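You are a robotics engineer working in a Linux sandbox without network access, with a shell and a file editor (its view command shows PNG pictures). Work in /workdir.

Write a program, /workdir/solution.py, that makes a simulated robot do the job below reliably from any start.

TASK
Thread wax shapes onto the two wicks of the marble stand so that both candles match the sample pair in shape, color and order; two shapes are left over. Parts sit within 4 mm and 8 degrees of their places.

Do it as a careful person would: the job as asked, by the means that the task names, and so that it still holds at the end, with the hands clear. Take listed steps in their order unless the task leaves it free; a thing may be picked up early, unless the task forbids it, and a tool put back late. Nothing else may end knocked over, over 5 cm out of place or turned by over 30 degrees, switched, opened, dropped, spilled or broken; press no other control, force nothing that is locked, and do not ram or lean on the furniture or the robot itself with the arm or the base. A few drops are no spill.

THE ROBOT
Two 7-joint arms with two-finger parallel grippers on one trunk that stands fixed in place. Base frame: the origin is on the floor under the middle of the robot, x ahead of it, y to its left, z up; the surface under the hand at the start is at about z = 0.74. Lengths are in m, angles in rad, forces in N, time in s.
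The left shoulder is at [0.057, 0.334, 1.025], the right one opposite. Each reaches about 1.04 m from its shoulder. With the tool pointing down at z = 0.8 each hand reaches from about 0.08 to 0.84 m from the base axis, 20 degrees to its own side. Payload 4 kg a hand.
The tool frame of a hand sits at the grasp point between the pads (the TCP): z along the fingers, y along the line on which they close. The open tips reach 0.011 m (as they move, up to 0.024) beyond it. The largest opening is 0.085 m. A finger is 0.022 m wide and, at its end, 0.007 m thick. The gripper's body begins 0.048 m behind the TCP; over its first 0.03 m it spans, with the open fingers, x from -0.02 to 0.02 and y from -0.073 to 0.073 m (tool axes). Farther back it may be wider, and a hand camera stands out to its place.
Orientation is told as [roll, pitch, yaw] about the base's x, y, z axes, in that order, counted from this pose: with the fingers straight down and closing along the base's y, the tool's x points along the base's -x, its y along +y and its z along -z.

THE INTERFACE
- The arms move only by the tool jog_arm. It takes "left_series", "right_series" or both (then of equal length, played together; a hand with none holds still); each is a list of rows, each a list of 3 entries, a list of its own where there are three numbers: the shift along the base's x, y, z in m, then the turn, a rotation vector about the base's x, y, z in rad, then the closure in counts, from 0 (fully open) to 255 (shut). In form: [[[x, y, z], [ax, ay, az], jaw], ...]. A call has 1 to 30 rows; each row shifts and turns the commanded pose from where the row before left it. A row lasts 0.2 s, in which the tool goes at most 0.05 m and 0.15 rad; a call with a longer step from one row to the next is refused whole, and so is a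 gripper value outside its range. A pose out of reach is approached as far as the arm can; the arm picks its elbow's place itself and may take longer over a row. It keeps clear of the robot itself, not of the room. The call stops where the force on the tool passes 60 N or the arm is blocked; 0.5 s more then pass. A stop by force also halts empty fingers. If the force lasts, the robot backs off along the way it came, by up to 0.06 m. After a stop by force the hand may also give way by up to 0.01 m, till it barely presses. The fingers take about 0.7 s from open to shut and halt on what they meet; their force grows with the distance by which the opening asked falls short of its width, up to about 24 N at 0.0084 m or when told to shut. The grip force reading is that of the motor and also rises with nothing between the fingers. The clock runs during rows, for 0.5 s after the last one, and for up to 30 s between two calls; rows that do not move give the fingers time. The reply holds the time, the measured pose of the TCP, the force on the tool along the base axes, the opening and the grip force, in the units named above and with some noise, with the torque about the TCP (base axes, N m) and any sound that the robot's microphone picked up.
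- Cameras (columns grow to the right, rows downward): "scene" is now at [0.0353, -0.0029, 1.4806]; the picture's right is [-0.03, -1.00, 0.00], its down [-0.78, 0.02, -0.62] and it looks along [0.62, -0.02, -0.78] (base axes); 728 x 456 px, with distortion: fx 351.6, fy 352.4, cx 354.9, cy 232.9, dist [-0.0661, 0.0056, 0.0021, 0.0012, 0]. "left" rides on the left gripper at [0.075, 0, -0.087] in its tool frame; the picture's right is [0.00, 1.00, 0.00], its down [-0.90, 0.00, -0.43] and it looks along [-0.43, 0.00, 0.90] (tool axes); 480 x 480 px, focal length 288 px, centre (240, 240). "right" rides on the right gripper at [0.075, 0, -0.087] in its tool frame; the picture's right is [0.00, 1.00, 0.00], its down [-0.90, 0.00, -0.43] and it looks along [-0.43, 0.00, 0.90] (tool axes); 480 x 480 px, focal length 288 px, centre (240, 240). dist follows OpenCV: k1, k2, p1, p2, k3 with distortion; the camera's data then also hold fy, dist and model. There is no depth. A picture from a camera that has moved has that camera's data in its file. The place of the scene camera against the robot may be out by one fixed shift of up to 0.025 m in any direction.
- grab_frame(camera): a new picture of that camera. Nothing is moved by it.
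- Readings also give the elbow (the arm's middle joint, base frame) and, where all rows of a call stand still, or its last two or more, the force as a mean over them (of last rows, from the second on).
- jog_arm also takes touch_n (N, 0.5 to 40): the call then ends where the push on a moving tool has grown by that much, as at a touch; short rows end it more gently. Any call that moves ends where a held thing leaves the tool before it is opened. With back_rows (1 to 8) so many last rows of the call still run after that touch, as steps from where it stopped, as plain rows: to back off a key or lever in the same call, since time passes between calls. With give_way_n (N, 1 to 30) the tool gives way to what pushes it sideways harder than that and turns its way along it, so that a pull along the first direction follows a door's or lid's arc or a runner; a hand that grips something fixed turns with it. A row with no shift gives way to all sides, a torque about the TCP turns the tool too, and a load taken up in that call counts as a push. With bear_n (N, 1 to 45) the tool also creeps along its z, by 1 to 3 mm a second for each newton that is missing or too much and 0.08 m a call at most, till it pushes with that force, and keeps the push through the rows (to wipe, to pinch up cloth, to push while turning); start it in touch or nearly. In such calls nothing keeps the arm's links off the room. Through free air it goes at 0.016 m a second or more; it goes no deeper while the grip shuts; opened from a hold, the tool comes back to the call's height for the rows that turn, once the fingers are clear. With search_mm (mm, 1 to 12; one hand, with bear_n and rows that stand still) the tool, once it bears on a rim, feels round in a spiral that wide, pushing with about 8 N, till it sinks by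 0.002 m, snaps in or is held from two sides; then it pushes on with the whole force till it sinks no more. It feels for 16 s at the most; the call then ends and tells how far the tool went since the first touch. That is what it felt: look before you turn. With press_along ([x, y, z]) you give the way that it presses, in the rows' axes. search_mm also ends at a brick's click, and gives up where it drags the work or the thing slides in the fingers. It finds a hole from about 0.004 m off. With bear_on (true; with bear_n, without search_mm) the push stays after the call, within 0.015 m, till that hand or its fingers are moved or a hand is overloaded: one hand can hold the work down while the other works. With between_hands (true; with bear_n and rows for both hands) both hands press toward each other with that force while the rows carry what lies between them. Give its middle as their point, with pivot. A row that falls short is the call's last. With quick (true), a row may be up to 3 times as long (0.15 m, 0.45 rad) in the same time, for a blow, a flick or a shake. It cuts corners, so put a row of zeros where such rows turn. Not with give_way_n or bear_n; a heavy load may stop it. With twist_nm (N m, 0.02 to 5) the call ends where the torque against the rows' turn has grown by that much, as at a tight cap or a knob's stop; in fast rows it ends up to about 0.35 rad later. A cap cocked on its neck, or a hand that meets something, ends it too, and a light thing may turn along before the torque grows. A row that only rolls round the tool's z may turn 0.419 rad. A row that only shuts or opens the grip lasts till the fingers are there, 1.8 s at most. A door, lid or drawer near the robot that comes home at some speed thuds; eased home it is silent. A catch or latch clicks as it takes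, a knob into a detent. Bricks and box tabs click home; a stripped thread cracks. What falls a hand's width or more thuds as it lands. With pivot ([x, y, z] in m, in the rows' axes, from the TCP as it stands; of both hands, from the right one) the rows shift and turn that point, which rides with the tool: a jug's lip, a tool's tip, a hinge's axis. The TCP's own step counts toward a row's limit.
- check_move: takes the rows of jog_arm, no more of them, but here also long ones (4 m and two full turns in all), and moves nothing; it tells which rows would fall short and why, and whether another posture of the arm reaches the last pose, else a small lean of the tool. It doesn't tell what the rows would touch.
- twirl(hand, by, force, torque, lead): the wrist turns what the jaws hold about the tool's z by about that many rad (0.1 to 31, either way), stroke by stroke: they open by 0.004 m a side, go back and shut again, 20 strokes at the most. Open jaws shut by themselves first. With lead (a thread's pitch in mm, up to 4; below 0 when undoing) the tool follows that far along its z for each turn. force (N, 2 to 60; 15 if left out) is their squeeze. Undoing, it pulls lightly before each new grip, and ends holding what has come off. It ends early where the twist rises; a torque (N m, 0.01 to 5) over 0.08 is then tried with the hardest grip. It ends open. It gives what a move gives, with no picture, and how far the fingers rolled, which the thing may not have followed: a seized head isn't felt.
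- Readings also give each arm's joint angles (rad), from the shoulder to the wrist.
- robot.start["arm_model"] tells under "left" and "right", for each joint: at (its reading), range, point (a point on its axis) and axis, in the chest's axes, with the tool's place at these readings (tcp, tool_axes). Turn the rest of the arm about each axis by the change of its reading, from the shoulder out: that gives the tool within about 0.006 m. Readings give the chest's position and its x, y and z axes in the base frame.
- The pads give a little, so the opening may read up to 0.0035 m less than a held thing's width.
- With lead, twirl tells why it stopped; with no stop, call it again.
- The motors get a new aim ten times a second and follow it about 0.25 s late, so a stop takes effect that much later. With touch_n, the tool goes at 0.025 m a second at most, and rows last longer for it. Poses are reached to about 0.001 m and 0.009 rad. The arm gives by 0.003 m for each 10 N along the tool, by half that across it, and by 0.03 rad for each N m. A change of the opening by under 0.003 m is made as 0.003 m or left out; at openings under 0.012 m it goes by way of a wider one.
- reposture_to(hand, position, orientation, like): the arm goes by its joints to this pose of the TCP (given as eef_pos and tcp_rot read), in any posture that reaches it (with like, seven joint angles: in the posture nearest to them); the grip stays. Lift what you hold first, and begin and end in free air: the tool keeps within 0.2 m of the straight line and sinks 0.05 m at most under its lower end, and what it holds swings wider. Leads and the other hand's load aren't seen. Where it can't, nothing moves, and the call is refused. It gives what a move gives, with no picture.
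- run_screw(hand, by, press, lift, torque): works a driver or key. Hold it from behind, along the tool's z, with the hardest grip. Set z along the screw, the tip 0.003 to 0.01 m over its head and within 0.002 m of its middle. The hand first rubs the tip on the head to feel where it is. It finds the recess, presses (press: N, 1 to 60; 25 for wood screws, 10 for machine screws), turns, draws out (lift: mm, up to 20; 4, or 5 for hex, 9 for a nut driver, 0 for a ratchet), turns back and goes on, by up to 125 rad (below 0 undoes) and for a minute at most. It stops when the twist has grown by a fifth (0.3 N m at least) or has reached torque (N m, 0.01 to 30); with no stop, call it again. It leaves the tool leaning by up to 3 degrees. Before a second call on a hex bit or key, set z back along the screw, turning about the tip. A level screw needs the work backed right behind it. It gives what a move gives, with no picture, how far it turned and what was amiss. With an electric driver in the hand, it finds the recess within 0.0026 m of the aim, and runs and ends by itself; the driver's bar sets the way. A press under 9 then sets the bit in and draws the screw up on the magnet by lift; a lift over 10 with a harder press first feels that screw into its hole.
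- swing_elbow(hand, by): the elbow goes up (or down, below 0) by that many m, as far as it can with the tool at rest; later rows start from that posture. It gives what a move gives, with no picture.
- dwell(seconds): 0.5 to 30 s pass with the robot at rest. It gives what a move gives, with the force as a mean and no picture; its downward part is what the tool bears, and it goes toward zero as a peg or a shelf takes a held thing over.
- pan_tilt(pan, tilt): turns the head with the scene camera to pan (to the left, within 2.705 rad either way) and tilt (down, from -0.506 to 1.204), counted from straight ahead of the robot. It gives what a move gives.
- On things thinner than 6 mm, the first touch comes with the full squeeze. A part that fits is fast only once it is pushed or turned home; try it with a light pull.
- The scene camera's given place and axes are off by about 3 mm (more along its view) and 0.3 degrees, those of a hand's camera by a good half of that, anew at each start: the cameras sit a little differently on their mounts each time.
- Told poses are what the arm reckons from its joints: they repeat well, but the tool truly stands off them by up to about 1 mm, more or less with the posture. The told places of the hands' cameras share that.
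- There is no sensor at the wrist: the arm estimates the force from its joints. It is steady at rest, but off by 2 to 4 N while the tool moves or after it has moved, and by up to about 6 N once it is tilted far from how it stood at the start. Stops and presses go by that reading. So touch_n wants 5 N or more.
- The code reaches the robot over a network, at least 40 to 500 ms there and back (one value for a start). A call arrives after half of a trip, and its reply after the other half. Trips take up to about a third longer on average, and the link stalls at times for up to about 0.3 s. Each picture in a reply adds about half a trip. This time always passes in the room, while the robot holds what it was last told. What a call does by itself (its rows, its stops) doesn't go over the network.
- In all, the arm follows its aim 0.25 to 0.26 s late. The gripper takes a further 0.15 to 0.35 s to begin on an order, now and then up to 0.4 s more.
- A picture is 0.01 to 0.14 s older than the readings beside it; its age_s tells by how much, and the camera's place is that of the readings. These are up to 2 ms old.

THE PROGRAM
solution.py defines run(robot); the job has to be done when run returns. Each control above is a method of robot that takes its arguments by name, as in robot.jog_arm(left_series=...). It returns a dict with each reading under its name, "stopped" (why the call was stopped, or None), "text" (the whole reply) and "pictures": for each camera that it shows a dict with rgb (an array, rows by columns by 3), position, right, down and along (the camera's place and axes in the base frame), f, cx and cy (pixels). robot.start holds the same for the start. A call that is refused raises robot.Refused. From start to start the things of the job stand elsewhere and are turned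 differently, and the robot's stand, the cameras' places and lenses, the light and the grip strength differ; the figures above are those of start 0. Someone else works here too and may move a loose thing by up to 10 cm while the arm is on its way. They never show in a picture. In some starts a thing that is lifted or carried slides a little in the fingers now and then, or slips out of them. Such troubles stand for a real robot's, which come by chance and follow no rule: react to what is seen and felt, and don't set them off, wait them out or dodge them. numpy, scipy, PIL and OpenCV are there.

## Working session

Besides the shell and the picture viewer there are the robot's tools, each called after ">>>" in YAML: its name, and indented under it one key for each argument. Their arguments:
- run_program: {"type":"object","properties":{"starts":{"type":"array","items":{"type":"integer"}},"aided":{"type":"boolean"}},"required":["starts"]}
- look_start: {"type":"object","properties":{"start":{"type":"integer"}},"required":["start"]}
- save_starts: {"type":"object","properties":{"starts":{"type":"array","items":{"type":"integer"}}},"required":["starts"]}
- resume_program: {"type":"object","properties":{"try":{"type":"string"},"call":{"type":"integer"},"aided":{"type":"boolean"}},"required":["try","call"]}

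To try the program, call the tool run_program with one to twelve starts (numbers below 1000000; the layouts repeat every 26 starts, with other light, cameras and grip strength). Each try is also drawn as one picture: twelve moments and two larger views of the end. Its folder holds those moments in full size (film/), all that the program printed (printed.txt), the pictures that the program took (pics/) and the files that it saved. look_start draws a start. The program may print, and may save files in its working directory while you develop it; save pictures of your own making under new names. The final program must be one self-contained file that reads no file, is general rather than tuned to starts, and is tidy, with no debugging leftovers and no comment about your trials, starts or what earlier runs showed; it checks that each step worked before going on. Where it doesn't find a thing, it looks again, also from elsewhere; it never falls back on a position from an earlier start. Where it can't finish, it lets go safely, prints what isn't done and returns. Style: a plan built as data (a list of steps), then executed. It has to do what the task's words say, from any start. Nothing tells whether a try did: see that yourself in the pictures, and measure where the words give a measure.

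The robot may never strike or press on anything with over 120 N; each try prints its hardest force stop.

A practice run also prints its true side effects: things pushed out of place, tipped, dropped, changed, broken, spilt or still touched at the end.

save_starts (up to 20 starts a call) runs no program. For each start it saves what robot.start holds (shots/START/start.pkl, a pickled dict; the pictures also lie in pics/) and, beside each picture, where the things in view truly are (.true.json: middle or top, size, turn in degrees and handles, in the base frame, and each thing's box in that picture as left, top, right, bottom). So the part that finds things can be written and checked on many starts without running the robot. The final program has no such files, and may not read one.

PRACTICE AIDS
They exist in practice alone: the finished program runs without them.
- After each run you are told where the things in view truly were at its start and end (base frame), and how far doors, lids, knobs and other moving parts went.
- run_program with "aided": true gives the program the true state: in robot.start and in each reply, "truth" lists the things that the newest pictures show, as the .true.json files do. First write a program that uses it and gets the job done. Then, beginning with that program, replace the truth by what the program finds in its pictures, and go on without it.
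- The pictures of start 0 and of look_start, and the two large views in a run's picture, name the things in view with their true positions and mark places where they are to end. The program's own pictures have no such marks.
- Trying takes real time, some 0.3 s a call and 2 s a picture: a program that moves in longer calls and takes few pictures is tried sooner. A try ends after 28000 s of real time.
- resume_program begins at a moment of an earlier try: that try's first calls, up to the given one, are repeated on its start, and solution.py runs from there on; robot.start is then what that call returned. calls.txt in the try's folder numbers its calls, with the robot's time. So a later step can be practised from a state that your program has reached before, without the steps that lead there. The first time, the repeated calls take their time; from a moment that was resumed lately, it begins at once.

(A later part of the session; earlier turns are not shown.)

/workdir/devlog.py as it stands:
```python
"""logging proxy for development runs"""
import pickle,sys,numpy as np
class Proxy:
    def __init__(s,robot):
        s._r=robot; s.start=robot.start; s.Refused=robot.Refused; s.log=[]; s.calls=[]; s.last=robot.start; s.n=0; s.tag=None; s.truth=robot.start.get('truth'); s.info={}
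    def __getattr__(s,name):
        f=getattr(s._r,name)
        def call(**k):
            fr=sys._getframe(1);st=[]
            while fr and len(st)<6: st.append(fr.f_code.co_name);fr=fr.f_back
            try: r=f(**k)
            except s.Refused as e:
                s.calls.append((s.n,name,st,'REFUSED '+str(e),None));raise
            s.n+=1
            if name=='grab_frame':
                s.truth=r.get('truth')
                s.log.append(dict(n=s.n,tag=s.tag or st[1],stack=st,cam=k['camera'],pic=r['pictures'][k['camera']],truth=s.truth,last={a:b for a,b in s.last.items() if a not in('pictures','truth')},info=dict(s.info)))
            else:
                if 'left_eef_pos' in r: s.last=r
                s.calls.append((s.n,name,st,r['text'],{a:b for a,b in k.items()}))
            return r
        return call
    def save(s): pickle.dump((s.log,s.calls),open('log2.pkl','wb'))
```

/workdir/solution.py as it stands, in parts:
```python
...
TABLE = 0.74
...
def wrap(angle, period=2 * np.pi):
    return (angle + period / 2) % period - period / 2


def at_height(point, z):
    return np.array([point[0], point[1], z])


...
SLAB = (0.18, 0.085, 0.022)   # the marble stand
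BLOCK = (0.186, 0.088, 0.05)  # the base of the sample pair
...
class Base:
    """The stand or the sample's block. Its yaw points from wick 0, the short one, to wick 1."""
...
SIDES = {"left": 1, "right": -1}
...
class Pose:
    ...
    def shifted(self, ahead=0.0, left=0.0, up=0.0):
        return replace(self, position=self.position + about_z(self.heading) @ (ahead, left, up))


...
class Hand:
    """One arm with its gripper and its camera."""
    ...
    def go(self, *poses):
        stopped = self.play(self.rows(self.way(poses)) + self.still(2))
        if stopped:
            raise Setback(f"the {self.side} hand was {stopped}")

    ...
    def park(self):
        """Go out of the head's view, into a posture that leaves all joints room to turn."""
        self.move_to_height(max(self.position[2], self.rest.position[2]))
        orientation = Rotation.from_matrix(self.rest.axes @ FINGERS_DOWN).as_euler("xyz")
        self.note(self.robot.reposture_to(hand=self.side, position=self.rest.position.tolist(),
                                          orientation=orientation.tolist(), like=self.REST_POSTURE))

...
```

```bash
cd /workdir; cat src/p2_find.py src/p3_hand.py
```

```text
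# ---------------------------------------------------------------- finding things

DEBUG = []
EDGE_WEIGHT = 0.1
WAX_COLOURS = tuple(dict.fromkeys(colour for colour, _ in KIT))
GLARE = {"red": ("pink",), "orange": ("brown",), "teal": ("green",)}  # how else a colour may show


def fitted(thing, score, shift, turn=0.0, rise=0.0):
    """Shift, turn and raise a thing to where it scores best; returns it with that score."""
    def moved(by):
        return replace(thing, position=thing.position + by[:3], yaw=thing.yaw + by[3])
    by, best = climb(lambda by: score(moved(by)), np.zeros(4), (shift, shift, rise, turn))
    return moved(by), best


def fit_shape(shape, score, shift, rise=0.0):
    if not shape.form.sides:
        return fitted(shape, score, shift, rise=rise)
    shape, _ = fitted(shape, score, shift)
    turns = np.linspace(0, shape.form.period, 8, endpoint=False)
    shape = max((replace(shape, yaw=shape.yaw + turn) for turn in turns), key=score)
    return fitted(shape, score, shift / 2, 0.08, rise)


def patches(plan, inner, outer):
    """For each cell how well a patch round it fills the inner kernel and spares the outer one."""
    inside = cv2.filter2D(np.sign(plan), -1, inner / inner.sum(dtype=np.float32))
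    return inside - 2 * cv2.filter2D(np.maximum(plan, 0), -1, outer / outer.sum(dtype=np.float32))


def peaks(response, count, least, width):
    """The places before the robot, 3 cm apart or more, where a response is greatest."""
    grid, places = table_grid(TABLE), []
    response = np.where(np.abs(grid[..., 1]) < width, response, -np.inf)
    while len(places) < count and response.max() > least:
        places.append(grid.reshape(-1, 3)[response.argmax()])
        response[np.linalg.norm(grid - places[-1], axis=-1) < 0.03] = -np.inf
    return places


def wax_votes(view, colour, bases):
    ignored = [base.candle(wick) for base in bases for wick in (0, 1) if base.stacks[wick]]
    ignored += [base.body for base in bases if colour == "white" or base.size == BLOCK]
    return view.votes(colour, GLARE.get(colour, ()), ignored)


def likeness(view, votes, body):
    """How well a body matches a picture in colour and in its edges."""
    return view.overlap(votes, body) + EDGE_WEIGHT * view.outline_strength(body)


def find_shapes(view, kinds, bases):
    """The loose shapes of these kinds that a picture shows."""
    inner, outer = disc_kernel(0.014 / CELL), disc_kernel(0.044 / CELL)
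    outer[3:-3, 3:-3] -= disc_kernel(0.044 / CELL - 3)
    places, fits = [], {}
    for colour in dict.fromkeys(colour for colour, _ in kinds):
        votes = wax_votes(view, colour, bases)
        for place in peaks(patches(view.from_above(votes, TABLE + 0.016), inner, outer), 3, 0.0, 0.54):
            place = at_height(place, max([TABLE] + [base.ground(place) for base in bases]))
            places.append(place)
            column = next(i for i, other in enumerate(places) if np.linalg.norm(other - place) < 0.025)
            for row, (kind_colour, form) in enumerate(kinds):
                if kind_colour == colour:
                    fits[row, column] = fit_shape(Shape(colour, form, place),
                                                  lambda s: likeness(view, votes, s.body), 0.004)
    scores = np.zeros((len(kinds), len(places)))
    for key, (shape, score) in fits.items():
        scores[key] = max(0, score - 0.55)
    return [fits[key][0] for key in zip(*linear_sum_assignment(scores, maximize=True)) if scores[key]]


def base_votes(view, size):
    if size == SLAB:
        return view.votes("white", WAX_COLOURS)
    return view.votes("brown", WAX_COLOURS + ("dark",))


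def find_bases(view, size):
    """What may be the stand or the sample's block, likeliest first; a yaw may be half a turn off."""
    votes = base_votes(view, size)
    plan = view.from_above(votes, TABLE + 0.7 * size[2])
    cells = np.moveaxis(np.mgrid[-32:33, -32:33], 0, -1) * CELL
    yaws, responses = np.radians(np.arange(0, 180, 10)), []
    for yaw in yaws:
        beyond = (np.abs(cells @ about_z(yaw)[:2, :2]) - np.array(size[:2]) / 2).max(-1)
        responses.append(patches(plan, beyond < 0, (beyond > 0.008) & (beyond < 0.024)))

    def score(base):
        return likeness(view, votes, base.body)
    fits = [fitted(max((Base(size, place, yaw) for yaw in yaws), key=score), score, 0.008, 0.1)
            for place in peaks(np.max(responses, axis=0), 5, -0.4, 0.42)]
    DEBUG[:] = [(b.position[:2].round(2).tolist(), round(float(s), 2)) for b, s in fits]
    return [base for base, best in sorted(fits, key=lambda fit: -fit[1]) if best > 0.6]


def refit_base(views, base):
    """A base, placed by hand camera pictures; None if they don't show it near its place."""
    votes = [base_votes(view, base.size) for view in views]
    base, best = fitted(base, lambda b: np.mean([view.overlap(v, b.body)
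                                                 for view, v in zip(views, votes)]), 0.008, 0.08)
    if best < 0.55:
        return None
    return fitted(base, lambda b: sum(view.outline_strength(b.body) for view in views), 0.001, 0.015)[0]


def find_displays(view, bases):
    """Columns for the large pale things round the work, taken to be as tall as a standing leaflet."""
    pale = view.from_above(view.votes("white", ignored=[base.body for base in bases]), TABLE) > 0
    pale = cv2.morphologyEx(pale.astype(np.uint8), cv2.MORPH_OPEN, np.ones((5, 5), np.uint8))
    patch, count = ndimage.label(pale)
    areas = np.bincount(patch.ravel(), minlength=count + 1) * CELL ** 2
    large = (patch > 0) & (areas[patch] > 0.008) & (table_grid(TABLE)[..., 0] > 0.55)
    return [(x, y, 0.008, TABLE + 0.27) for x, y, _ in table_grid(TABLE)[::4, ::4][large[::4, ::4]]]


# ---------------------------------------------------------------- measuring from close by

def bore_darkness(view, shape):
    """How much darker than round it the picture is where a shape's bore would open, 0 to 1."""
    top = shape.form.height
    brightness = view.rgb.max(-1)
    bore, around = (np.median(ndimage.map_coordinates(brightness, view.project(shape.place(ring)).T[::-1]))
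                    for ring in (circle(0.001, top), circle(0.0055, top)))
    return 1 - bore / (around + 1)


def bore_strength(view, shape):
    """How well the edges of a held shape's bore, seen from above, lie on edges of the picture."""
    height, sunk = shape.form.height, COUNTERSINK - BORE
    rim, mouth, end = (view.project(shape.place(circle(radius, z))) for radius, z in
                       ((COUNTERSINK, height), (BORE, height - sunk), (BORE, sunk)))

    def within(loop, other):
        radius = np.linalg.norm(other - other.mean(0), axis=1).mean()
        return np.clip(radius + 1 - np.linalg.norm(loop - other.mean(0), axis=1), 0, 1)
    opening = np.r_[view.loop_strength(end) * within(end, mouth),
                    view.loop_strength(mouth) * within(mouth, end)]
    seen = within(end, mouth).sum() + within(mouth, end).sum()
    return view.loop_strength(rim).mean() + opening.sum() / max(seen, len(end))


def fit_held(view, shape, pose):
    """Where a shape sits between the fingers; it can slide, and lean about their closing line."""
    def moved(by):
        return replace(shape, position=shape.position + by[:3], yaw=shape.yaw + by[3],
                       lean=shape.lean + by[4] * pose.axes[:, 1])

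    def score(by):
        return 3 * view.outline_strength(moved(by).body) + bore_strength(view, moved(by))
    steps = (0.001, 0.001, 0.002, 0.03 * bool(shape.form.sides), 0.04)
    starts = [(0, 0, -0.003 * bool(lean), 0, lean) for lean in (0, -0.1, 0.1)]
    by, best = max((climb(score, start, steps) for start in starts), key=lambda fit: fit[1])
    return moved(by), best


def wick_profile(view, wick, low, high, offsets):
    """How strongly a wick's two sides show, for offsets of it across the line of sight."""
    across = np.cross(UP, wick - view.position)
    across /= np.linalg.norm(across)
    line = np.linspace(at_height(wick, low), at_height(wick, high), 30)
    sides = [view.project(line + (offsets[:, None, None] + side) * across)
             for side in (-WICK_RADIUS, WICK_RADIUS)]
    strengths = [view.edge_strength(pixels, np.gradient(pixels, axis=1)) for pixels in sides]
    return across, np.mean(strengths, axis=(0, 2))


def measure_wick(views, stand, wick):
    """Where a wick's tip is, from two pictures taken from its sides; None if they don't show it."""
    tip, offsets = stand.tip(wick), np.linspace(-0.008, 0.008, 161)
    low = max(stand.seat(wick)[2] + 0.002, tip[2] - 0.09)
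    directions, profiles = zip(*(wick_profile(view, tip, low, tip[2] - 0.003, offsets) for view in views))
    DEBUG[:] = profiles
    if min(map(max, profiles)) < 0.03:
        return None
    return tip + np.linalg.lstsq(directions, offsets[np.argmax(profiles, axis=1)], rcond=None)[0]


# ---------------------------------------------------------------- the hand and its reach

SIDES = {"left": 1, "right": -1}
OPEN = 0.085
TILT = np.radians(38)       # puts the hand's camera straight above the lowest corner of the fingers
AHEAD = 0.005               # of the TCP lies that corner, and with it the bore of a held shape
CAMERA = np.array([0.075, 0.0, -0.087])
FINGERS_DOWN = np.diag([-1.0, 1.0, -1.0])
SHOULDER = np.array([0.057, 0.334, 1.025])
WRIST = 0.3095              # behind the TCP
HOLD = 0.0265               # height of the TCP over the foot of a held shape
CRUISE = 0.97               # height of the TCP on its ways, a held shape passes over the wicks
PLAY = 0.016                # by which the jaws open wider than a shape


def tool_axes(heading, tilt=TILT):
    """The fingers lean from straight down toward the heading, the camera is on top."""
    s, c = np.sin(tilt), np.cos(tilt)
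    return about_z(heading) @ np.array([[c, 0, s], [0, -1, 0], [s, 0, -c]])


def finger_reach(opening):
    """How far the finger tips lie beyond the TCP; they swing on links as the jaws shut."""
    return np.sqrt(0.0571 ** 2 - (opening / 2 - 0.0049) ** 2) - 0.032


def tip_depth(opening, tilt=TILT):
    """How far the lowest corner of the fingers lies under the TCP."""
    return finger_reach(opening) * np.cos(tilt) + 0.011 * abs(np.sin(tilt))


def hand_covers(opening):
    """The parts of the gripper that its camera sees, as convex bodies in the tool frame."""
    half, tip = opening / 2, finger_reach(opening)
    pad = [(x, half + y, z) for x in (-0.011, 0.011) for y in (0, 0.009) for z in (tip, tip - 0.04)]
    links = [(x, half + y, tip + z) for x in (-0.012, 0.016)
             for y, z in ((0.004, -0.03), (0.004, -0.075), (0.012, -0.02), (0.028, -0.036),
                          (0.05, -0.068), (0.05, -0.08))]
    palm = [(x, y, z) for x in (-0.04, 0.04) for y in (-0.06, 0.06) for z in (-0.076, -0.08)]
    palm += [(x, y, -0.048) for x in (-0.018, 0.018) for y in (-0.06, 0.06)]
    fingers = [np.array(part) * (1, side, 1) for part in (pad, links) for side in (1, -1)]
    return fingers + [np.array(palm)]


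def hand_spheres(opening):
    """Fingers, links, camera and wrist as rows of x, y, z and radius in the tool frame."""
    half, tip = opening / 2, finger_reach(opening)
    joints = np.array([(half + 0.002, tip - 0.005, 0.005), (half + 0.004, tip - 0.036, 0.006),
                       (half + 0.025, tip - 0.051, 0.007), (0.062, -0.08, 0.008),
                       (0.03, -0.085, 0.008)])
    finger = np.vstack([np.linspace(a, b, 5) for a, b in zip(joints, joints[1:])])
    spheres = [(x, side * y, z, r) for y, z, r in finger for x in (-0.006, 0.006) for side in (1, -1)]
    spheres += [(0, y, -0.068, 0.02) for y in (-0.02, 0, 0.02)] + [(0, 0, -0.112, 0.04)]
    spheres += [(0, 0, -z, 0.048) for z in np.linspace(0.16, WRIST, 7)]
    return np.array(spheres + [(*CAMERA, 0.02)])


def gaps(position, axes, opening, columns):
    """How far each of the hand's spheres is beside and above each column (x, y, radius, top)."""
    spheres, columns = hand_spheres(opening), np.asarray(columns)
    centres, radii = spheres[:, :3] @ axes.T + position, spheres[:, 3:]
    distances = np.linalg.norm(centres[:, None, :2] - columns[:, :2], axis=-1)
    return distances - columns[:, 2] - radii, centres[:, 2:3] - radii - columns[:, 3]


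def clearance(position, axes, opening, columns):
    return np.maximum(*gaps(position, axes, opening, columns)).min()


def lift_needed(position, axes, opening, columns, margin=0.005):
    beside, above = gaps(position, axes, opening, columns)
    return max(0.0, np.where(beside < margin, margin - above, 0).max())


def tcp_for(foot, heading, ahead=AHEAD):
    """Where the TCP is when the hand holds a shape that has its foot there."""
    return foot + UP * HOLD - ahead * heading_vector(heading)


def headings_for(form, yaw):
    """The headings at which the jaws meet a shape on its flat sides."""
    return wrap(yaw + np.pi / 2 + np.linspace(0, 2 * np.pi, form.sides or 36, endpoint=False))


def strain(side, position, heading, tilt=TILT):
    """How awkward it is for an arm to come down from its cruise to a pose; inf if out of reach."""
    shoulder = SHOULDER * (1, SIDES[side], 1)
    arm = position - shoulder
    turn = abs(wrap(heading - np.arctan2(arm[1], arm[0])))
    wrist = arm - WRIST * tool_axes(heading, tilt)[:, 2]
    near, far = (np.linalg.norm(wrist + UP * rise) for rise in (0, max(0, CRUISE - position[2])))
    if near < 0.27 or far > 0.725 or turn > np.radians(115):
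        return np.inf
    return (max(0, 0.36 - near) / 0.05) ** 2 + (max(0, far - 0.66) / 0.04) ** 2 + (turn / 1.2) ** 2
```

```bash
cd /workdir; cat src/p4_motion.py aided_driver.py
```

```text
@dataclass(frozen=True)
class Pose:
    position: np.ndarray
    heading: float
    tilt: float = TILT

    @property
    def axes(self):
        return tool_axes(self.heading, self.tilt)

    def at(self, z):
        return replace(self, position=at_height(self.position, z))

    def shifted(self, ahead=0.0, left=0.0, up=0.0):
        return replace(self, position=self.position + about_z(self.heading) @ (ahead, left, up))


class Failure(Exception):
    """The job can't go on."""


class Setback(Exception):
    """An attempt didn't work and may be made anew."""


class Hand:
    """One arm with its gripper and its camera."""
    REST_POSTURE = [-0.4, 0.35, 0.0, 1.5, -0.4, 0.7, 0.7]

    def __init__(self, robot, side):
        self.robot, self.side, self.jaw = robot, side, 0
        self.shoulder = SHOULDER * (1, SIDES[side], 1)
        self.rest = Pose(np.array([0.62, 0.5 * SIDES[side], 1.11]), 0.0)
        self.note(robot.start)

    def note(self, reply):
        """Keep the readings of a reply; returns why its call was stopped, or None."""
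        self.position = np.array(reply[f"{self.side}_eef_pos"])
        self.axes = Rotation.from_euler("xyz", reply[f"{self.side}_tcp_rot"]).as_matrix() @ FINGERS_DOWN
        self.opening = reply[f"{self.side}_grip_width"]
        return reply["stopped"]

    @property
    def pose(self):
        heading = np.arctan2(self.axes[0, 1], -self.axes[1, 1])
        tilt = np.arctan2(self.axes[:, 2] @ heading_vector(heading), -self.axes[2, 2])
        return Pose(self.position, heading, tilt)

    def numbers(self, pose):
        """A pose as five numbers, with the heading so that it never turns by way of the shoulder."""
        arm = pose.position - self.shoulder
        bearing = np.arctan2(arm[1], arm[0])
        return np.array([*pose.position, bearing + wrap(pose.heading - bearing), pose.tilt])

    def way(self, poses, stride=0.04, turn=0.125):
        """The poses, a short step apart, that lead from where the hand is through those given."""
        steps = []
        for a, b in itertools.pairwise(map(self.numbers, [self.pose, *poses])):
            count = int(max(np.linalg.norm((b - a)[:3]) / stride, np.hypot(*(b - a)[3:]) / turn)) + 1
            steps += [Pose(p[:3], *p[3:]) for p in np.linspace(a, b, count + 1)[1:]]
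        return steps

    def rows(self, way):
        places = [(self.position, self.axes)] + [(pose.position, pose.axes) for pose in way]
        return [[(q - p).tolist(), Rotation.from_matrix(b @ a.T).as_rotvec().tolist(), self.jaw]
                for (p, a), (q, b) in itertools.pairwise(places)]

    def still(self, count):
        return [[[0, 0, 0], [0, 0, 0], self.jaw]] * count

    def play(self, rows, **options):
        """Run the rows; returns why they were stopped, or None."""
        for start in range(0, len(rows), 30):
            series = {f"{self.side}_series": rows[start:start + 30]}
            stopped = self.note(self.robot.jog_arm(**series, **options))
            if stopped:
                return stopped
        return None

    def reaches(self, *poses):
        rows = self.rows(self.way(poses, stride=0.4, turn=0.7))
        return "fall short" not in self.robot.check_move(**{f"{self.side}_series": rows})["text"]

    def go(self, *poses):
        stopped = self.play(self.rows(self.way(poses)) + self.still(2))
        if stopped:
            raise Setback(f"the {self.side} hand was {stopped}")

    def align(self, pose):
        """Go to a pose and work off what the arm falls short of it."""
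        for _ in range(4):
            self.go(pose)
            if np.linalg.norm((self.position - pose.position)[:2]) < 0.0004:
                break
        if np.linalg.norm(self.position - pose.position) > 0.003:
            raise Setback(f"the {self.side} hand doesn't reach its place")

    def move_to_height(self, z, stride=0.03, **options):
        """Go straight up or down; returns why that was stopped, or None."""
        count = int(abs(z - self.position[2]) / stride) + 1
        row = [[0, 0, (z - self.position[2]) / count], [0, 0, 0], self.jaw]
        return self.play([row] * count, **options)

    def feel_down_to(self, z):
        return self.move_to_height(z, stride=0.005, touch_n=8)

    def set_opening(self, width):
        """The jaws take this opening along with the next move."""
        self.jaw = int(np.clip(round(255 * (1 - width / OPEN)), 0, 255))

    def move_jaws(self, width):
        self.set_opening(width)
        self.play(self.still(3))

    def look(self):
        picture = self.robot.grab_frame(camera=self.side)["pictures"][self.side]
        return View(picture, [cover @ self.axes.T + self.position for cover in hand_covers(self.opening)])

    def park(self):
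        """Go out of the head's view, into a posture that leaves all joints room to turn."""
        self.move_to_height(max(self.position[2], self.rest.position[2]))
        orientation = Rotation.from_matrix(self.rest.axes @ FINGERS_DOWN).as_euler("xyz")
        self.note(self.robot.reposture_to(hand=self.side, position=self.rest.position.tolist(),
                                          orientation=orientation.tolist(), like=self.REST_POSTURE))

import sys; sys.path.insert(0,'/workdir')
from devlog import Proxy
np.set_printoptions(precision=4,suppress=True,linewidth=200)
FORM={f.name:f for _,f in KIT}
SEQ=[[('blue',HEXAGON,0),('orange',CUBE,np.pi/4),('green',BALL,0),('white',CONE,0)],[('teal',DRUM,0),('white',DISC,0),('pink',BALL,0),('yellow',HEXAGON,0),('purple',DISC,0),('red',CONE,0)]]
LEAF=[(x,y,.01,1.01) for x in np.arange(.825,1,.02) for y in np.arange(-.43,.04,.02)]+[(x,y,.01,1.01) for x in np.arange(.64,1,.02) for y in np.arange(.48,.7,.02)]
def run(robot):
    R=Proxy(robot)
    try: job(R)
    finally: R.save()
def job(R):
    H={s:Hand(R,s) for s in SIDES}
    shapes={};B={};tilt={}
    def absorb(held=None):
        for t in R.truth:
            n=t['name'];c=np.array(t['centre']);yaw=np.radians(t['yaw'])
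            if 'wax' in n:
                f=FORM[n.split()[-1]];new=Shape(n.split()[0],f,c-UP*f.height/2,yaw+(np.pi/4 if f is CUBE else 0));old=shapes.get(new.kind)
                if old and new.kind!=held and np.linalg.norm(old.position-new.position)>.004: print('  MOVED',n,old.position,new.position,t['tilt'],'call',R.n,R.tag)
                shapes[new.kind]=new;tilt[new.kind]=t['tilt']
            if 'marble' in n:
                b=B.setdefault('stand',Base(SLAB,at_height(c,TABLE),0))
                if np.linalg.norm(b.position[:2]-c[:2])>.0025: print('  STAND MOVED',b.position,c,'call',R.n,R.tag)
                b.position=at_height(c,TABLE);b.yaw=wrap(yaw+np.pi)
            if 'sample' in n: B['sample']=Base(BLOCK,at_height(c,TABLE),wrap(yaw+np.pi),tuple(SEQ))
    def look(h,tag,held=None):
        R.tag=tag;h.look();absorb(held)
    absorb()
    for h in H.values():
        try: h.park()
        except R.Refused as e: print('refused',e);return
    R.pan_tilt(pan=0,tilt=0.895)
    R.tag='survey';R.grab_frame(camera='scene');absorb()
    stand=B['stand']
    def travel(h,pose):
        for o in H.values():
            if o is not h and np.linalg.norm(o.position-o.rest.position)>.02: o.go(o.pose.at(1.06),o.rest);o.park()
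        way=[pose]
        if min(clearance(p.position,p.axes,OPEN,LEAF) for p in h.way(way))<.01: way=[h.pose.at(max(1.06,h.position[2])),pose.at(1.06),pose]
        h.go(*way)
    h=H['left']
    if 'sample' not in B:
        travel(h,Pose(np.array([.72,.2,CRUISE]),0));look(h,'hover')
    sample=B.get('sample') or Base(BLOCK,np.array([.88,.2,TABLE]),np.pi/2,tuple(SEQ))
    hd=sample.yaw-np.pi/2
    travel(h,Pose(at_height(sample.position,.97),hd,np.radians(68)).shifted(-.17));look(h,'sample')
    for side in(.05,-.05):
        travel(h,Pose(at_height(stand.position,1.0),-0.3).shifted(-.11,side));look(h,'stand')
    L=[]
    for w in(0,1):
        z=0
        for it in SEQ[w]: L.append((z,w,it));z+=it[1].height
    for z,w,(col,f,turn) in sorted(L,key=lambda a:a[:2]):
      kind=(col,f)
      for attempt in range(3):
        R.info=dict(colour=col,form=f.name,wick=w,count=[len(s) for s in stand.stacks])
        def options(side,ah):
            sh=shapes[kind];cols=[x.column for k,x in shapes.items() if k!=kind]+stand.columns()+sample.columns()+LEAF
            P=[];Q=[]
            for hd in headings_for(f,sh.yaw):
                p=tcp_for(sh.position,hd,ah);c=clearance(p,tool_axes(hd),f.width+PLAY,cols)
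                P.append((strain(side,p,hd)+(100 if c<0.002 else (max(0,0.012-c)/0.005)**2),hd,c))
            for hd in headings_for(f,stand.yaw+turn):
                p=tcp_for(stand.seat(w),hd,ah);l=lift_needed(p,tool_axes(hd),f.width+PLAY,stand.wick_columns()+[x.column for x in stand.shapes(1-w)])
                Q.append((strain(side,p,hd)+l/0.015,hd,l))
            return min(P)[0]+min(Q)[0]+1.5*(ah<0)+abs(sh.position[1]-H[side].shoulder[1]),side,min(P),min(Q),ah
        if kind not in shapes: print('unknown',kind);return
        if tilt[kind]>15: print('LYING',col,f.name,shapes[kind].position,tilt[kind]);break
        c,side,P,Q,ah=min(options(s,a) for s in SIDES for a in(.005,-.005));h=H[side]
        if c>50: print('no grip',col,f.name);break
        try:
            h.set_opening(OPEN)
            travel(h,Pose(tcp_for(shapes[kind].position,P[1],ah),P[1]).at(CRUISE));look(h,'hover')
            c,side,P,Q,ah=options(side,ah)
            grasp=Pose(tcp_for(shapes[kind].position,P[1],ah),P[1])
            if not h.reaches(grasp.at(CRUISE),grasp): print('  unreachable pick',R.calls[-1][3][:300])
            h.set_opening(f.width+PLAY)
            h.go(grasp.at(CRUISE),grasp.at(.82));look(h,'close')
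            if np.linalg.norm(tcp_for(shapes[kind].position,P[1],ah)-grasp.position)>.004: h.move_to_height(CRUISE);continue
            h.align(grasp.at(.82))
            st=h.feel_down_to(grasp.position[2])
            if st: print('  pick stop',h.position,st[:60])
            h.move_jaws(f.width-.012);look(h,'gripped',kind)
            loc=lambda:(shapes[kind].position+UP*f.height/2-h.position)@about_z(h.pose.heading)
            ref=loc();w0=h.opening
            place=Pose(tcp_for(stand.seat(w),Q[1],ah),Q[1])
            if not h.reaches(grasp.at(CRUISE),place.at(CRUISE),place.shifted(up=Q[2])): print('  unreachable place',R.calls[-1][3][:300])
            st=h.move_to_height(CRUISE)
            if st: raise Setback(st)
            D=[]
            for side_ in(.05,-.05):
                travel(h,place.at(CRUISE if side_>0 else CRUISE).shifted(-.075,side_));look(h,'wick',kind);D.append((np.round((loc()-ref)*1e3).astype(int).tolist(),tilt[kind]))
            off=about_z(Q[1])@loc()
            over=Pose(at_height(stand.tip(w)-off,stand.tip(w)[2]+HOLD+.012),Q[1])
            h.go(over.at(CRUISE));h.align(over);look(h,'over',kind);D.append((np.round((loc()-ref)*1e3).astype(int).tolist(),tilt[kind]))
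            zz=place.position[2]+Q[2]+.001
            st=h.feel_down_to(zz);short=h.position[2]-zz
            look(h,'seated',kind)
            h.move_jaws(f.width+PLAY)
            h.set_opening(f.width+PLAY);h.move_to_height(CRUISE)
            h.set_opening(OPEN);h.go(place.at(CRUISE).shifted(-.12));look(h,'verify',kind)
            e=shapes[kind].position-stand.seat(w);ey=np.degrees(wrap(shapes[kind].yaw-stand.yaw-turn,f.period)) if f.sides else 0
            slid=max(np.abs(d[0]).max() for d in D)>1 or max(d[1] for d in D)>2
            if slid or st or ah<0 or abs(ey)>2 or np.linalg.norm(e)>.003: print(f'{col} {f.name} {side[0]} w{w0:.4f} lift{Q[2]*1e3:.0f} short{short*1e3:.0f}{"S" if st else ""} err',np.round(e*1e3).astype(int),f'yaw{ey:.0f}',('SLID',D) if slid else '')
            if np.linalg.norm(e)<.005: break
        except Setback as e:
            print('  SETBACK',col,f.name,'call',R.n,str(e)[:90],h.position,h.opening,[l for l in R.last['text'].split('\n') if 'sound' in l or 'hear' in l])
            h.set_opening(OPEN);h.move_to_height(1.0);look(h,'lost',kind)
            h.go(h.pose.at(1.06),h.rest);R.tag='survey';R.grab_frame(camera='scene');absorb(kind);print('   now',shapes[kind].position,tilt[kind])
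      if np.linalg.norm(shapes[kind].position-stand.seat(w))<.005: stand.stacks[w].append((col,f,turn))
    for o in H.values(): o.go(o.pose.at(1.06),o.rest)
    R.tag='survey';R.grab_frame(camera='scene');print('time',R.last['time'])
```

```bash
cd /workdir; cat devlog.py lib.py logs.py samples.py plan_test.py t_wick.py c_wick.py mont.py; ls runs
```

```text
"""logging proxy for development runs"""
import pickle,sys,numpy as np
class Proxy:
    def __init__(s,robot):
        s._r=robot; s.start=robot.start; s.Refused=robot.Refused; s.log=[]; s.calls=[]; s.last=robot.start; s.n=0; s.tag=None; s.truth=robot.start.get('truth'); s.info={}
    def __getattr__(s,name):
        f=getattr(s._r,name)
        def call(**k):
            fr=sys._getframe(1);st=[]
            while fr and len(st)<6: st.append(fr.f_code.co_name);fr=fr.f_back
            try: r=f(**k)
            except s.Refused as e:
                s.calls.append((s.n,name,st,'REFUSED '+str(e),None));raise
            s.n+=1
            if name=='grab_frame':
                s.truth=r.get('truth')
                s.log.append(dict(n=s.n,tag=s.tag or st[1],stack=st,cam=k['camera'],pic=r['pictures'][k['camera']],truth=s.truth,last={a:b for a,b in s.last.items() if a not in('pictures','truth')},info=dict(s.info)))
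            else:
                if 'left_eef_pos' in r: s.last=r
                s.calls.append((s.n,name,st,r['text'],{a:b for a,b in k.items()}))
            return r
        return call
    def save(s): pickle.dump((s.log,s.calls),open('log2.pkl','wb'))
import os,glob
def load_src(*names):
    src=''.join(open(f).read() for f in sorted(glob.glob('/workdir/src/p*.py')) if not names or any(n in f for n in names))
    import types,sys
    m=types.ModuleType('sol'); sys.modules['sol']=m
    open('/tmp/sol_src.py','w').write(src)
    exec(compile(src,'/tmp/sol_src.py','exec'),m.__dict__)
    return m
S=load_src()
globals().update({k:v for k,v in S.__dict__.items() if not k.startswith('__')})
import pickle
np.set_printoptions(precision=4,suppress=True,linewidth=200)
def hand_view(pic,last,side,opening=None):
    p=np.array(last[side+'_eef_pos']);R=Rotation.from_euler('xyz',last[side+'_tcp_rot']).as_matrix()@FINGERS_DOWN
    return View(pic,[c@R.T+p for c in hand_covers(last[side+'_grip_width'])])
FORM={f.name:f for _,f in KIT}
def true_body(t):
    n=t['name']
    c=np.array(t['centre']);yaw=np.radians(t['yaw'])
    if 'wax' in n:
        f=FORM[n.split()[-1]]
        return placed(f.points,c-UP*f.height/2,yaw+(np.pi/4 if f is CUBE else 0))
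    if 'marble' in n: return placed(box_points(SLAB),at_height(c,TABLE),yaw)
    if 'sample' in n: return placed(box_points(BLOCK),at_height(c,TABLE),yaw)
from lib import *
from functools import lru_cache
@lru_cache(2)
def load(d): return pickle.load(open(d+'/log2.pkl','rb'))
def dirs(*pre): return sorted(sum([glob.glob(f'/workdir/runs/{p}_start*') for p in (pre or ('008','009'))],[]),key=lambda d:(d.split('/')[-1][:3],int(d.split('start')[1])))
def view(l): return View(l['pic']) if l['cam']=='scene' else hand_view(l['pic'],l['last'],l['cam'])
def tname(l): return f"{l['info']['colour']} wax {l['info']['form']}"
def T_(l): return {t['name']:t for t in l['truth']}
def tshape(t):
    n=t['name'];f=FORM[n.split()[-1]]
    return Shape(n.split()[0],f,np.array(t['centre'])-UP*f.height/2,np.radians(t['yaw'])+(np.pi/4 if f is CUBE else 0))
def crop(v,uv,r,s=1):
    M=np.array([[s,0,-(uv[0]-r)*s+(s-1)/2],[0,s,-(uv[1]-r)*s+(s-1)/2]],float)
    return cv2.warpAffine(np.ascontiguousarray(v.rgb[...,::-1]).astype(np.uint8),M,(int(2*r*s),int(2*r*s)),flags=cv2.INTER_CUBIC)
def name(d): return d.split('/')[-1].replace('_start',':')
from logs import *
import sys
rng=np.random.default_rng(0)
SEQ=([('blue',HEXAGON,0),('orange',CUBE,np.pi/4),('green',BALL,0),('white',CONE,0)],[('teal',DRUM,0),('white',DISC,0),('pink',BALL,0),('yellow',HEXAGON,0),('purple',DISC,0),('red',CONE,0)])
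def tbase(t): return Base(SLAB if 'marble' in t['name'] else BLOCK,at_height(t['centre'],TABLE),wrap(np.radians(t['yaw'])+np.pi),([],[]) if 'marble' in t['name'] else SEQ)
def label_image(v,T,scene=False):
    lab=np.full(v.size,'',dtype='U8')
    G=np.stack(np.meshgrid(np.arange(.5,.79,.01),np.arange(-.39,.40,.01),[TABLE]),-1).reshape(-1,3)
    G=G[(G-v.position)@v.axes[2]>0.05]
    if len(G)>3: lab[v.mask(G)]='wood'
    items=[]
    for n,t in T.items():
        if 'wax' in n:
            if 8<t['tilt']<172: items.append(('',placed(box_points((.06,.06,.06)),np.array(t['centre'])-UP*.03)))
            else: items.append((n.split()[0],tshape(t).body))
        elif 'marble' in n:
            b=tbase(t);items.append(('white',b.body))
        elif 'sample' in n:
            b=tbase(t);items.append(('brown',b.body));items+=[(s.colour,s.body) for w in(0,1) for s in b.shapes(w)]
    for c,b in sorted(items,key=lambda i:i[1][:,2].max() if len(i[1])>8 or i[0] in('orange','') else 0):
        if ((b-v.position)@v.axes[2]).min()<0.02: continue
        k=2 if scene else int(np.clip(v.scale(b.mean(0))*0.003,2,7))
        m=v.mask(b); lab[v.mask(b,grow=k)]=''
        lab[cv2.erode(m.astype(np.uint8),disc_kernel(k-scene))>0]=c
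        if c not in('','brown') and len(b)>8 or c=='orange':
            top=b.mean(0);top[2]=b[:,2].max();lab[v.mask(placed(box_points((.009,.009,.0001)),top),grow=1-scene)]=''
    fingers=cv2.erode(v.covered.astype(np.uint8),disc_kernel(30))>0
    lab[v.covered]=''; lab[fingers&(v.rgb.max(-1)<70)]='dark'
    lab[(lab=='brown')&(v.shades[...,0]<-0.03)]=''
    return lab
def scene_fix(v,T):
    ev=[(v.evidence(n.split()[0]),tshape(t).body) for n,t in T.items() if 'wax' in n and t['centre'][2]<.76]
    p0=v.position.copy()
    def score(d):
        v.position=p0+d;return sum(v.window(e,b).mean() for e,b in ev)
    G=[np.array([x,y,0]) for x in np.arange(-.024,.025,.008) for y in np.arange(-.024,.025,.008)]
    d,s=climb(score,max(G,key=score),(.004,.004,.008),3);v.position=p0+d;return d,s/len(ev)
def collect(v,T,scene,out,group,key):
    lab=label_image(v,T,scene)
    for c in set(lab.ravel())-{''}:
        x=v.shades[lab==c]
        k=min(len(x),800 if c=='wood' else 150)
        out.append((group,str(c),x[rng.choice(len(x),k,replace=False)],key))
if __name__=='__main__':
    out=[]
    for d in dirs(*sys.argv[2:]):
        log,calls=load(d);T={}
        first={}
        for l in log[:6][::-1]: first.update(T_(l))
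        for i,l in enumerate(log):
            T.update(T_(l))
            if l['cam']=='scene':
                if i==0:
                    v=view(l);print(name(d),scene_fix(v,{**first,**T}));collect(v,{**first,**T},True,out,'scene',(name(d),i))
            elif l['tag'] in('sample','stand','hover','close','verify') or l['tag']=='wick' and i%2:
                collect(view(l),{**first,**T},False,out,l['tag'],(name(d),i))
    pickle.dump(out,open(sys.argv[1],'wb'))
from lib import *
from truth import truth
SEQ=[[('blue',HEXAGON,0),('orange',CUBE,np.pi/4),('green',BALL,0),('white',CONE,0)],[('teal',DRUM,0),('white',DISC,0),('pink',BALL,0),('yellow',HEXAGON,0),('purple',DISC,0),('red',CONE,0)]]
def world(T):
    shapes=[];stand=sample=None
    for n,t in T.items():
        c=np.array(t['centre']);yaw=np.radians(t['yaw'])
        if 'wax' in n:
            f=FORM[n.split()[-1]];shapes.append(Shape(n.split()[0],f,c-UP*f.height/2,yaw+(np.pi/4 if f is CUBE else 0)))
        if 'marble' in n: stand=Base(SLAB,at_height(c,TABLE),wrap(yaw+np.pi))
        if 'sample' in n: sample=Base(BLOCK,at_height(c,TABLE),wrap(yaw+np.pi),tuple(SEQ))
    return shapes,stand,sample
def order():
    L=[]
    for w in(0,1):
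        z=0
        for it in SEQ[w]: L.append((z,w,it));z+=it[1].height
    return [(w,it) for z,w,it in sorted(L,key=lambda a:a[:2])]
if __name__=='__main__':
  for s in range(26):
    shapes,stand,sample=world(truth(s));line=[]
    for w,(col,f,turn) in order():
        sh=[x for x in shapes if x.kind==(col,f)]
        if not sh: stand.stacks[w].append((col,f,turn));continue
        sh=sh[0];cols=[x.column for x in shapes if x is not sh]+stand.columns()+(sample.columns() if sample else [])
        best={}
        for side,ah in itertools.product(SIDES,(.005,-.005)):
            P=[]
            for h in headings_for(f,sh.yaw):
                p=tcp_for(sh.position,h,ah);c=clearance(p,tool_axes(h),f.width+PLAY,cols)
                P.append((strain(side,p,h)+(np.inf if c<0.002 else (max(0,0.012-c)/0.005)**2),h,c))
            Q=[]
            for h in headings_for(f,stand.yaw+turn):
                p=tcp_for(stand.seat(w),h,ah);l=lift_needed(p,tool_axes(h),f.width+PLAY,stand.wick_columns()+[x.column for x in stand.shapes(1-w)])
                Q.append((strain(side,p,h)+l/0.015,h,l))
            best[side,ah]=(min(P)[0]+min(Q)[0]+(ah<0)*1.5,side,min(P),min(Q),ah)
        b=min(best.values())
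        if b[0]>2.5 or b[3][2]>0.025 or b[4]<0 or f.sides and b[3][2]>.003: line.append(f'{sh}:{b[1][0]} c{b[0]:.1f}({b[2][0]:.1f}) h{np.degrees(b[2][1]):.0f}/{np.degrees(b[3][1]):.0f} cl{b[2][2]*1e3:.0f} lift{b[3][2]*1e3:.0f} ah{b[4]}')
        shapes.remove(sh);stand.stacks[w].append((col,f,turn))
    print(s,stand.position[:2],round(np.degrees(stand.yaw)),' | '.join(line))
from samples import *
rows=[];bad=[]
rng=np.random.default_rng(0)
for d in dirs(*sys.argv[1:]):
    log,_=load(d)
    for a,b in zip(log,log[1:]):
        if a['tag']!='wick' or b['tag']!='wick': continue
        t=T_(a).get('marble candle stand') or T_(b).get('marble candle stand')
        st=tbase(t);w=a['info']['wick']
        on=[[tshape(x) for x in T_(b).values() if 'wax' in x['name'] and np.linalg.norm((np.array(x['centre'])-st.foot(k))[:2])<.004] for k in(0,1)]
        st.stacks=tuple([(s.colour,s.form,s.yaw-st.yaw) for s in sorted(o,key=lambda s:s.position[2])] for o in on)
        g=replace(st,position=st.position+np.r_[rng.uniform(-.003,.003,2),0])
        V=[view(a),view(b)]
        p=measure_wick(V,g,w);P=list(DEBUG)
        sec=[max(x[max(0,x.argmax()+20):].max(initial=0),x[:max(0,x.argmax()-20)].max(initial=0)) for x in P]
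        H=Hand.__new__(Hand);H.side=a['cam'];H.note(a['last'])
        e=(p-st.tip(w))@about_z(H.pose.heading)*1e3 if p is not None else np.full(3,np.nan)
        rb=refit_base(V,g)
        rows.append((name(d),a['cam'],a['n'],w,len(on[w]),e[:2],[x.max() for x in P],sec,None if rb is None else (rb.tip(w)-st.tip(w))[:2]@about_z(H.pose.heading)[:2,:2]*1e3,None if rb is None else np.degrees(rb.yaw-st.yaw)))
np.set_printoptions(precision=2)
for k in dict.fromkeys(r[:2] for r in rows):
    R=[r for r in rows if r[:2]==k];E=np.array([r[5] for r in R]);m=np.nanmedian(E,0)
    B=[r for r in R if r[8] is not None]
    print(k,len(R),m,'dev',np.nanmax(np.abs(E-m),0),'peak min %.2f'%min(min(r[6]) for r in R),'ratio %.2f'%max(max(np.divide(r[7],r[6])) for r in R),'slab',len(B),np.abs([r[8]-m for r in B]).max(0) if B else '',np.abs([r[9] for r in B]).max().round(1) if B else '')
from samples import *
out=[]
for d in dirs(*sys.argv[1:]):
    log,_=load(d)
    for a,b in zip(log,log[1:]):
        if a['tag']!='wick' or b['tag']!='wick' or a['last'][a['cam']+'_grasp_force']<5: continue
        t=T_(a).get('marble candle stand') or T_(b).get('marble candle stand')
        st=tbase(t);w=a['info']['wick']
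        on=[[tshape(x) for x in T_(b).values() if 'wax' in x['name'] and np.linalg.norm((np.array(x['centre'])-st.foot(k))[:2])<.004] for k in(0,1)]
        st.stacks=tuple([(s.colour,s.form,s.yaw-st.yaw) for s in sorted(o,key=lambda s:s.position[2])] for o in on)
        H=Hand.__new__(Hand);H.side=a['cam'];H.note(a['last'])
        tip=st.tip(w);S_=[];A=[]
        for l in(a,b):
            v=view(l);across=np.cross(UP,tip-v.position);across/=np.linalg.norm(across)
            line=np.linspace(at_height(tip,max(st.seat(w)[2]+.002,tip[2]-.09)),tip-UP*.003,40)
            px=v.project(line+np.linspace(-.012,.012,121)[:,None,None]*across).astype(np.float32)
            S_.append((cv2.remap(v.rgb,px,None,cv2.INTER_CUBIC),cv2.remap(v.covered.astype(np.uint8),px,None,cv2.INTER_NEAREST),v.rgb.mean()));A.append((across@about_z(H.pose.heading))[:2])
        out.append(dict(key=(name(d),a['cam']),n=a['n'],w=w,k=len(on[w]),strips=S_,across=np.array(A)))
pickle.dump(out,open('wick_strips.pkl','wb'))
from mont import mont
ims=[];labs=[]
for o in out:
    if o['key'] in(('009:4','right'),('009:5','right'),('009:13','left'),('008:2','right'),('009:8','right')):
        for s,c,_ in o['strips']: ims.append(cv2.resize(np.clip(s,0,255).astype(np.uint8).transpose(1,0,2)[::-1,:,::-1],(121,200)));labs.append(f"{o['key'][0][3:]} {o['w']}/{o['k']}")
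mont(ims,12,'v/a.png',1,labs)
import sys,cv2,numpy as np
def mont(ims,cols,out,scale=1,labels=None):
    ims=[cv2.imread(i) if isinstance(i,str) else i for i in ims]
    ims=[cv2.resize(i,None,fx=scale,fy=scale,interpolation=cv2.INTER_CUBIC if scale>1 else cv2.INTER_AREA) if scale!=1 else i.copy() for i in ims]
    h=max(i.shape[0] for i in ims);w=max(i.shape[1] for i in ims)
    rows=(len(ims)+cols-1)//cols
    g=np.zeros((rows*h,cols*w,3),np.uint8)
    for k,i in enumerate(ims):
        if i.ndim==2: i=np.dstack([i]*3)
        if labels: 
            i=np.ascontiguousarray(i)
            cv2.putText(i,str(labels[k]),(3,14),0,.45,(0,0,0),3);cv2.putText(i,str(labels[k]),(3,14),0,.45,(255,255,255),1)
        g[k//cols*h:k//cols*h+i.shape[0],k%cols*w:k%cols*w+i.shape[1]]=i
    cv2.imwrite(out,g)
if __name__=='__main__':
    f=sys.argv[4:]
    mont(f,int(sys.argv[2]),sys.argv[1],float(sys.argv[3]),[x.split('/')[-1] for x in f])
002_start1
004_start0
005_start0
006_start0
007_start1
007_start11
007_start13
007_start14
007_start17
007_start2
007_start20
007_start21
007_start22
007_start5
007_start6
007_start7
008_start2
008_start21
009_start0
009_start1
009_start10
009_start11
009_start12
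009_start13
009_start3
009_start4
009_start5
009_start7
009_start8
009_start9
```

```bash
cd /workdir; cat > survey_driver.py <<'EOF'

import sys; sys.path.insert(0,'/workdir')
from devlog import Proxy
def run(robot):
    R=Proxy(robot)
    try: job(R)
    finally: R.save()
def job(R):
    H={s:Hand(R,s) for s in SIDES};B={}
    def look(h,tag):
        R.tag=tag;h.look()
        for t in R.truth:
            n=t['name'];c=np.array(t['centre']);yaw=np.radians(t['yaw'])
            if 'marble' in n: B['stand']=Base(SLAB,at_height(c,TABLE),wrap(yaw+np.pi))
            if 'sample' in n: B['sample']=Base(BLOCK,at_height(c,TABLE),wrap(yaw+np.pi))
    for h in H.values(): h.park()
    for s in('right','left'):
        h=H[s]
        for y in(.36,.12):
            h.go(Pose(np.array([.60,y*SIDES[s],1.06]),0,np.radians(30)));look(h,'survey')
        if s=='right': h.go(h.rest)
    sample=B['sample'];stand=B['stand']
    hd=sample.yaw-np.pi/2
    h.go(Pose(at_height(sample.position,1.06),hd).shifted(-.13));look(h,'block')
    h.go(Pose(at_height(sample.position,.97),hd,np.radians(68)).shifted(-.17));look(h,'sample')
    h.go(Pose(at_height(sample.position,.93),hd,np.radians(75)).shifted(-.15,.03));look(h,'sample2')
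    arm=stand.position-h.shoulder;bear=np.arctan2(arm[1],arm[0])
    hd=bear+wrap(stand.yaw+np.pi/2-bear,np.pi)
    hd=bear+np.clip(hd-bear,-.9,.9)
    for side in(.04,-.04):
        h.go(Pose(at_height(stand.position,.97),hd,np.radians(50)).shifted(-.11,side));look(h,'stand')
EOF
cat src/p*.py survey_driver.py > solution.py; cat runs/009_start7/printed.txt | head -20
```

```text
  SETBACK blue hexagon call 37 the right hand doesn't reach its place [ 0.8356 -0.3378  0.9526] 0.0333 []
   now [0.592 0.169 0.74 ] 0
no grip orange cube
time 437.5
```

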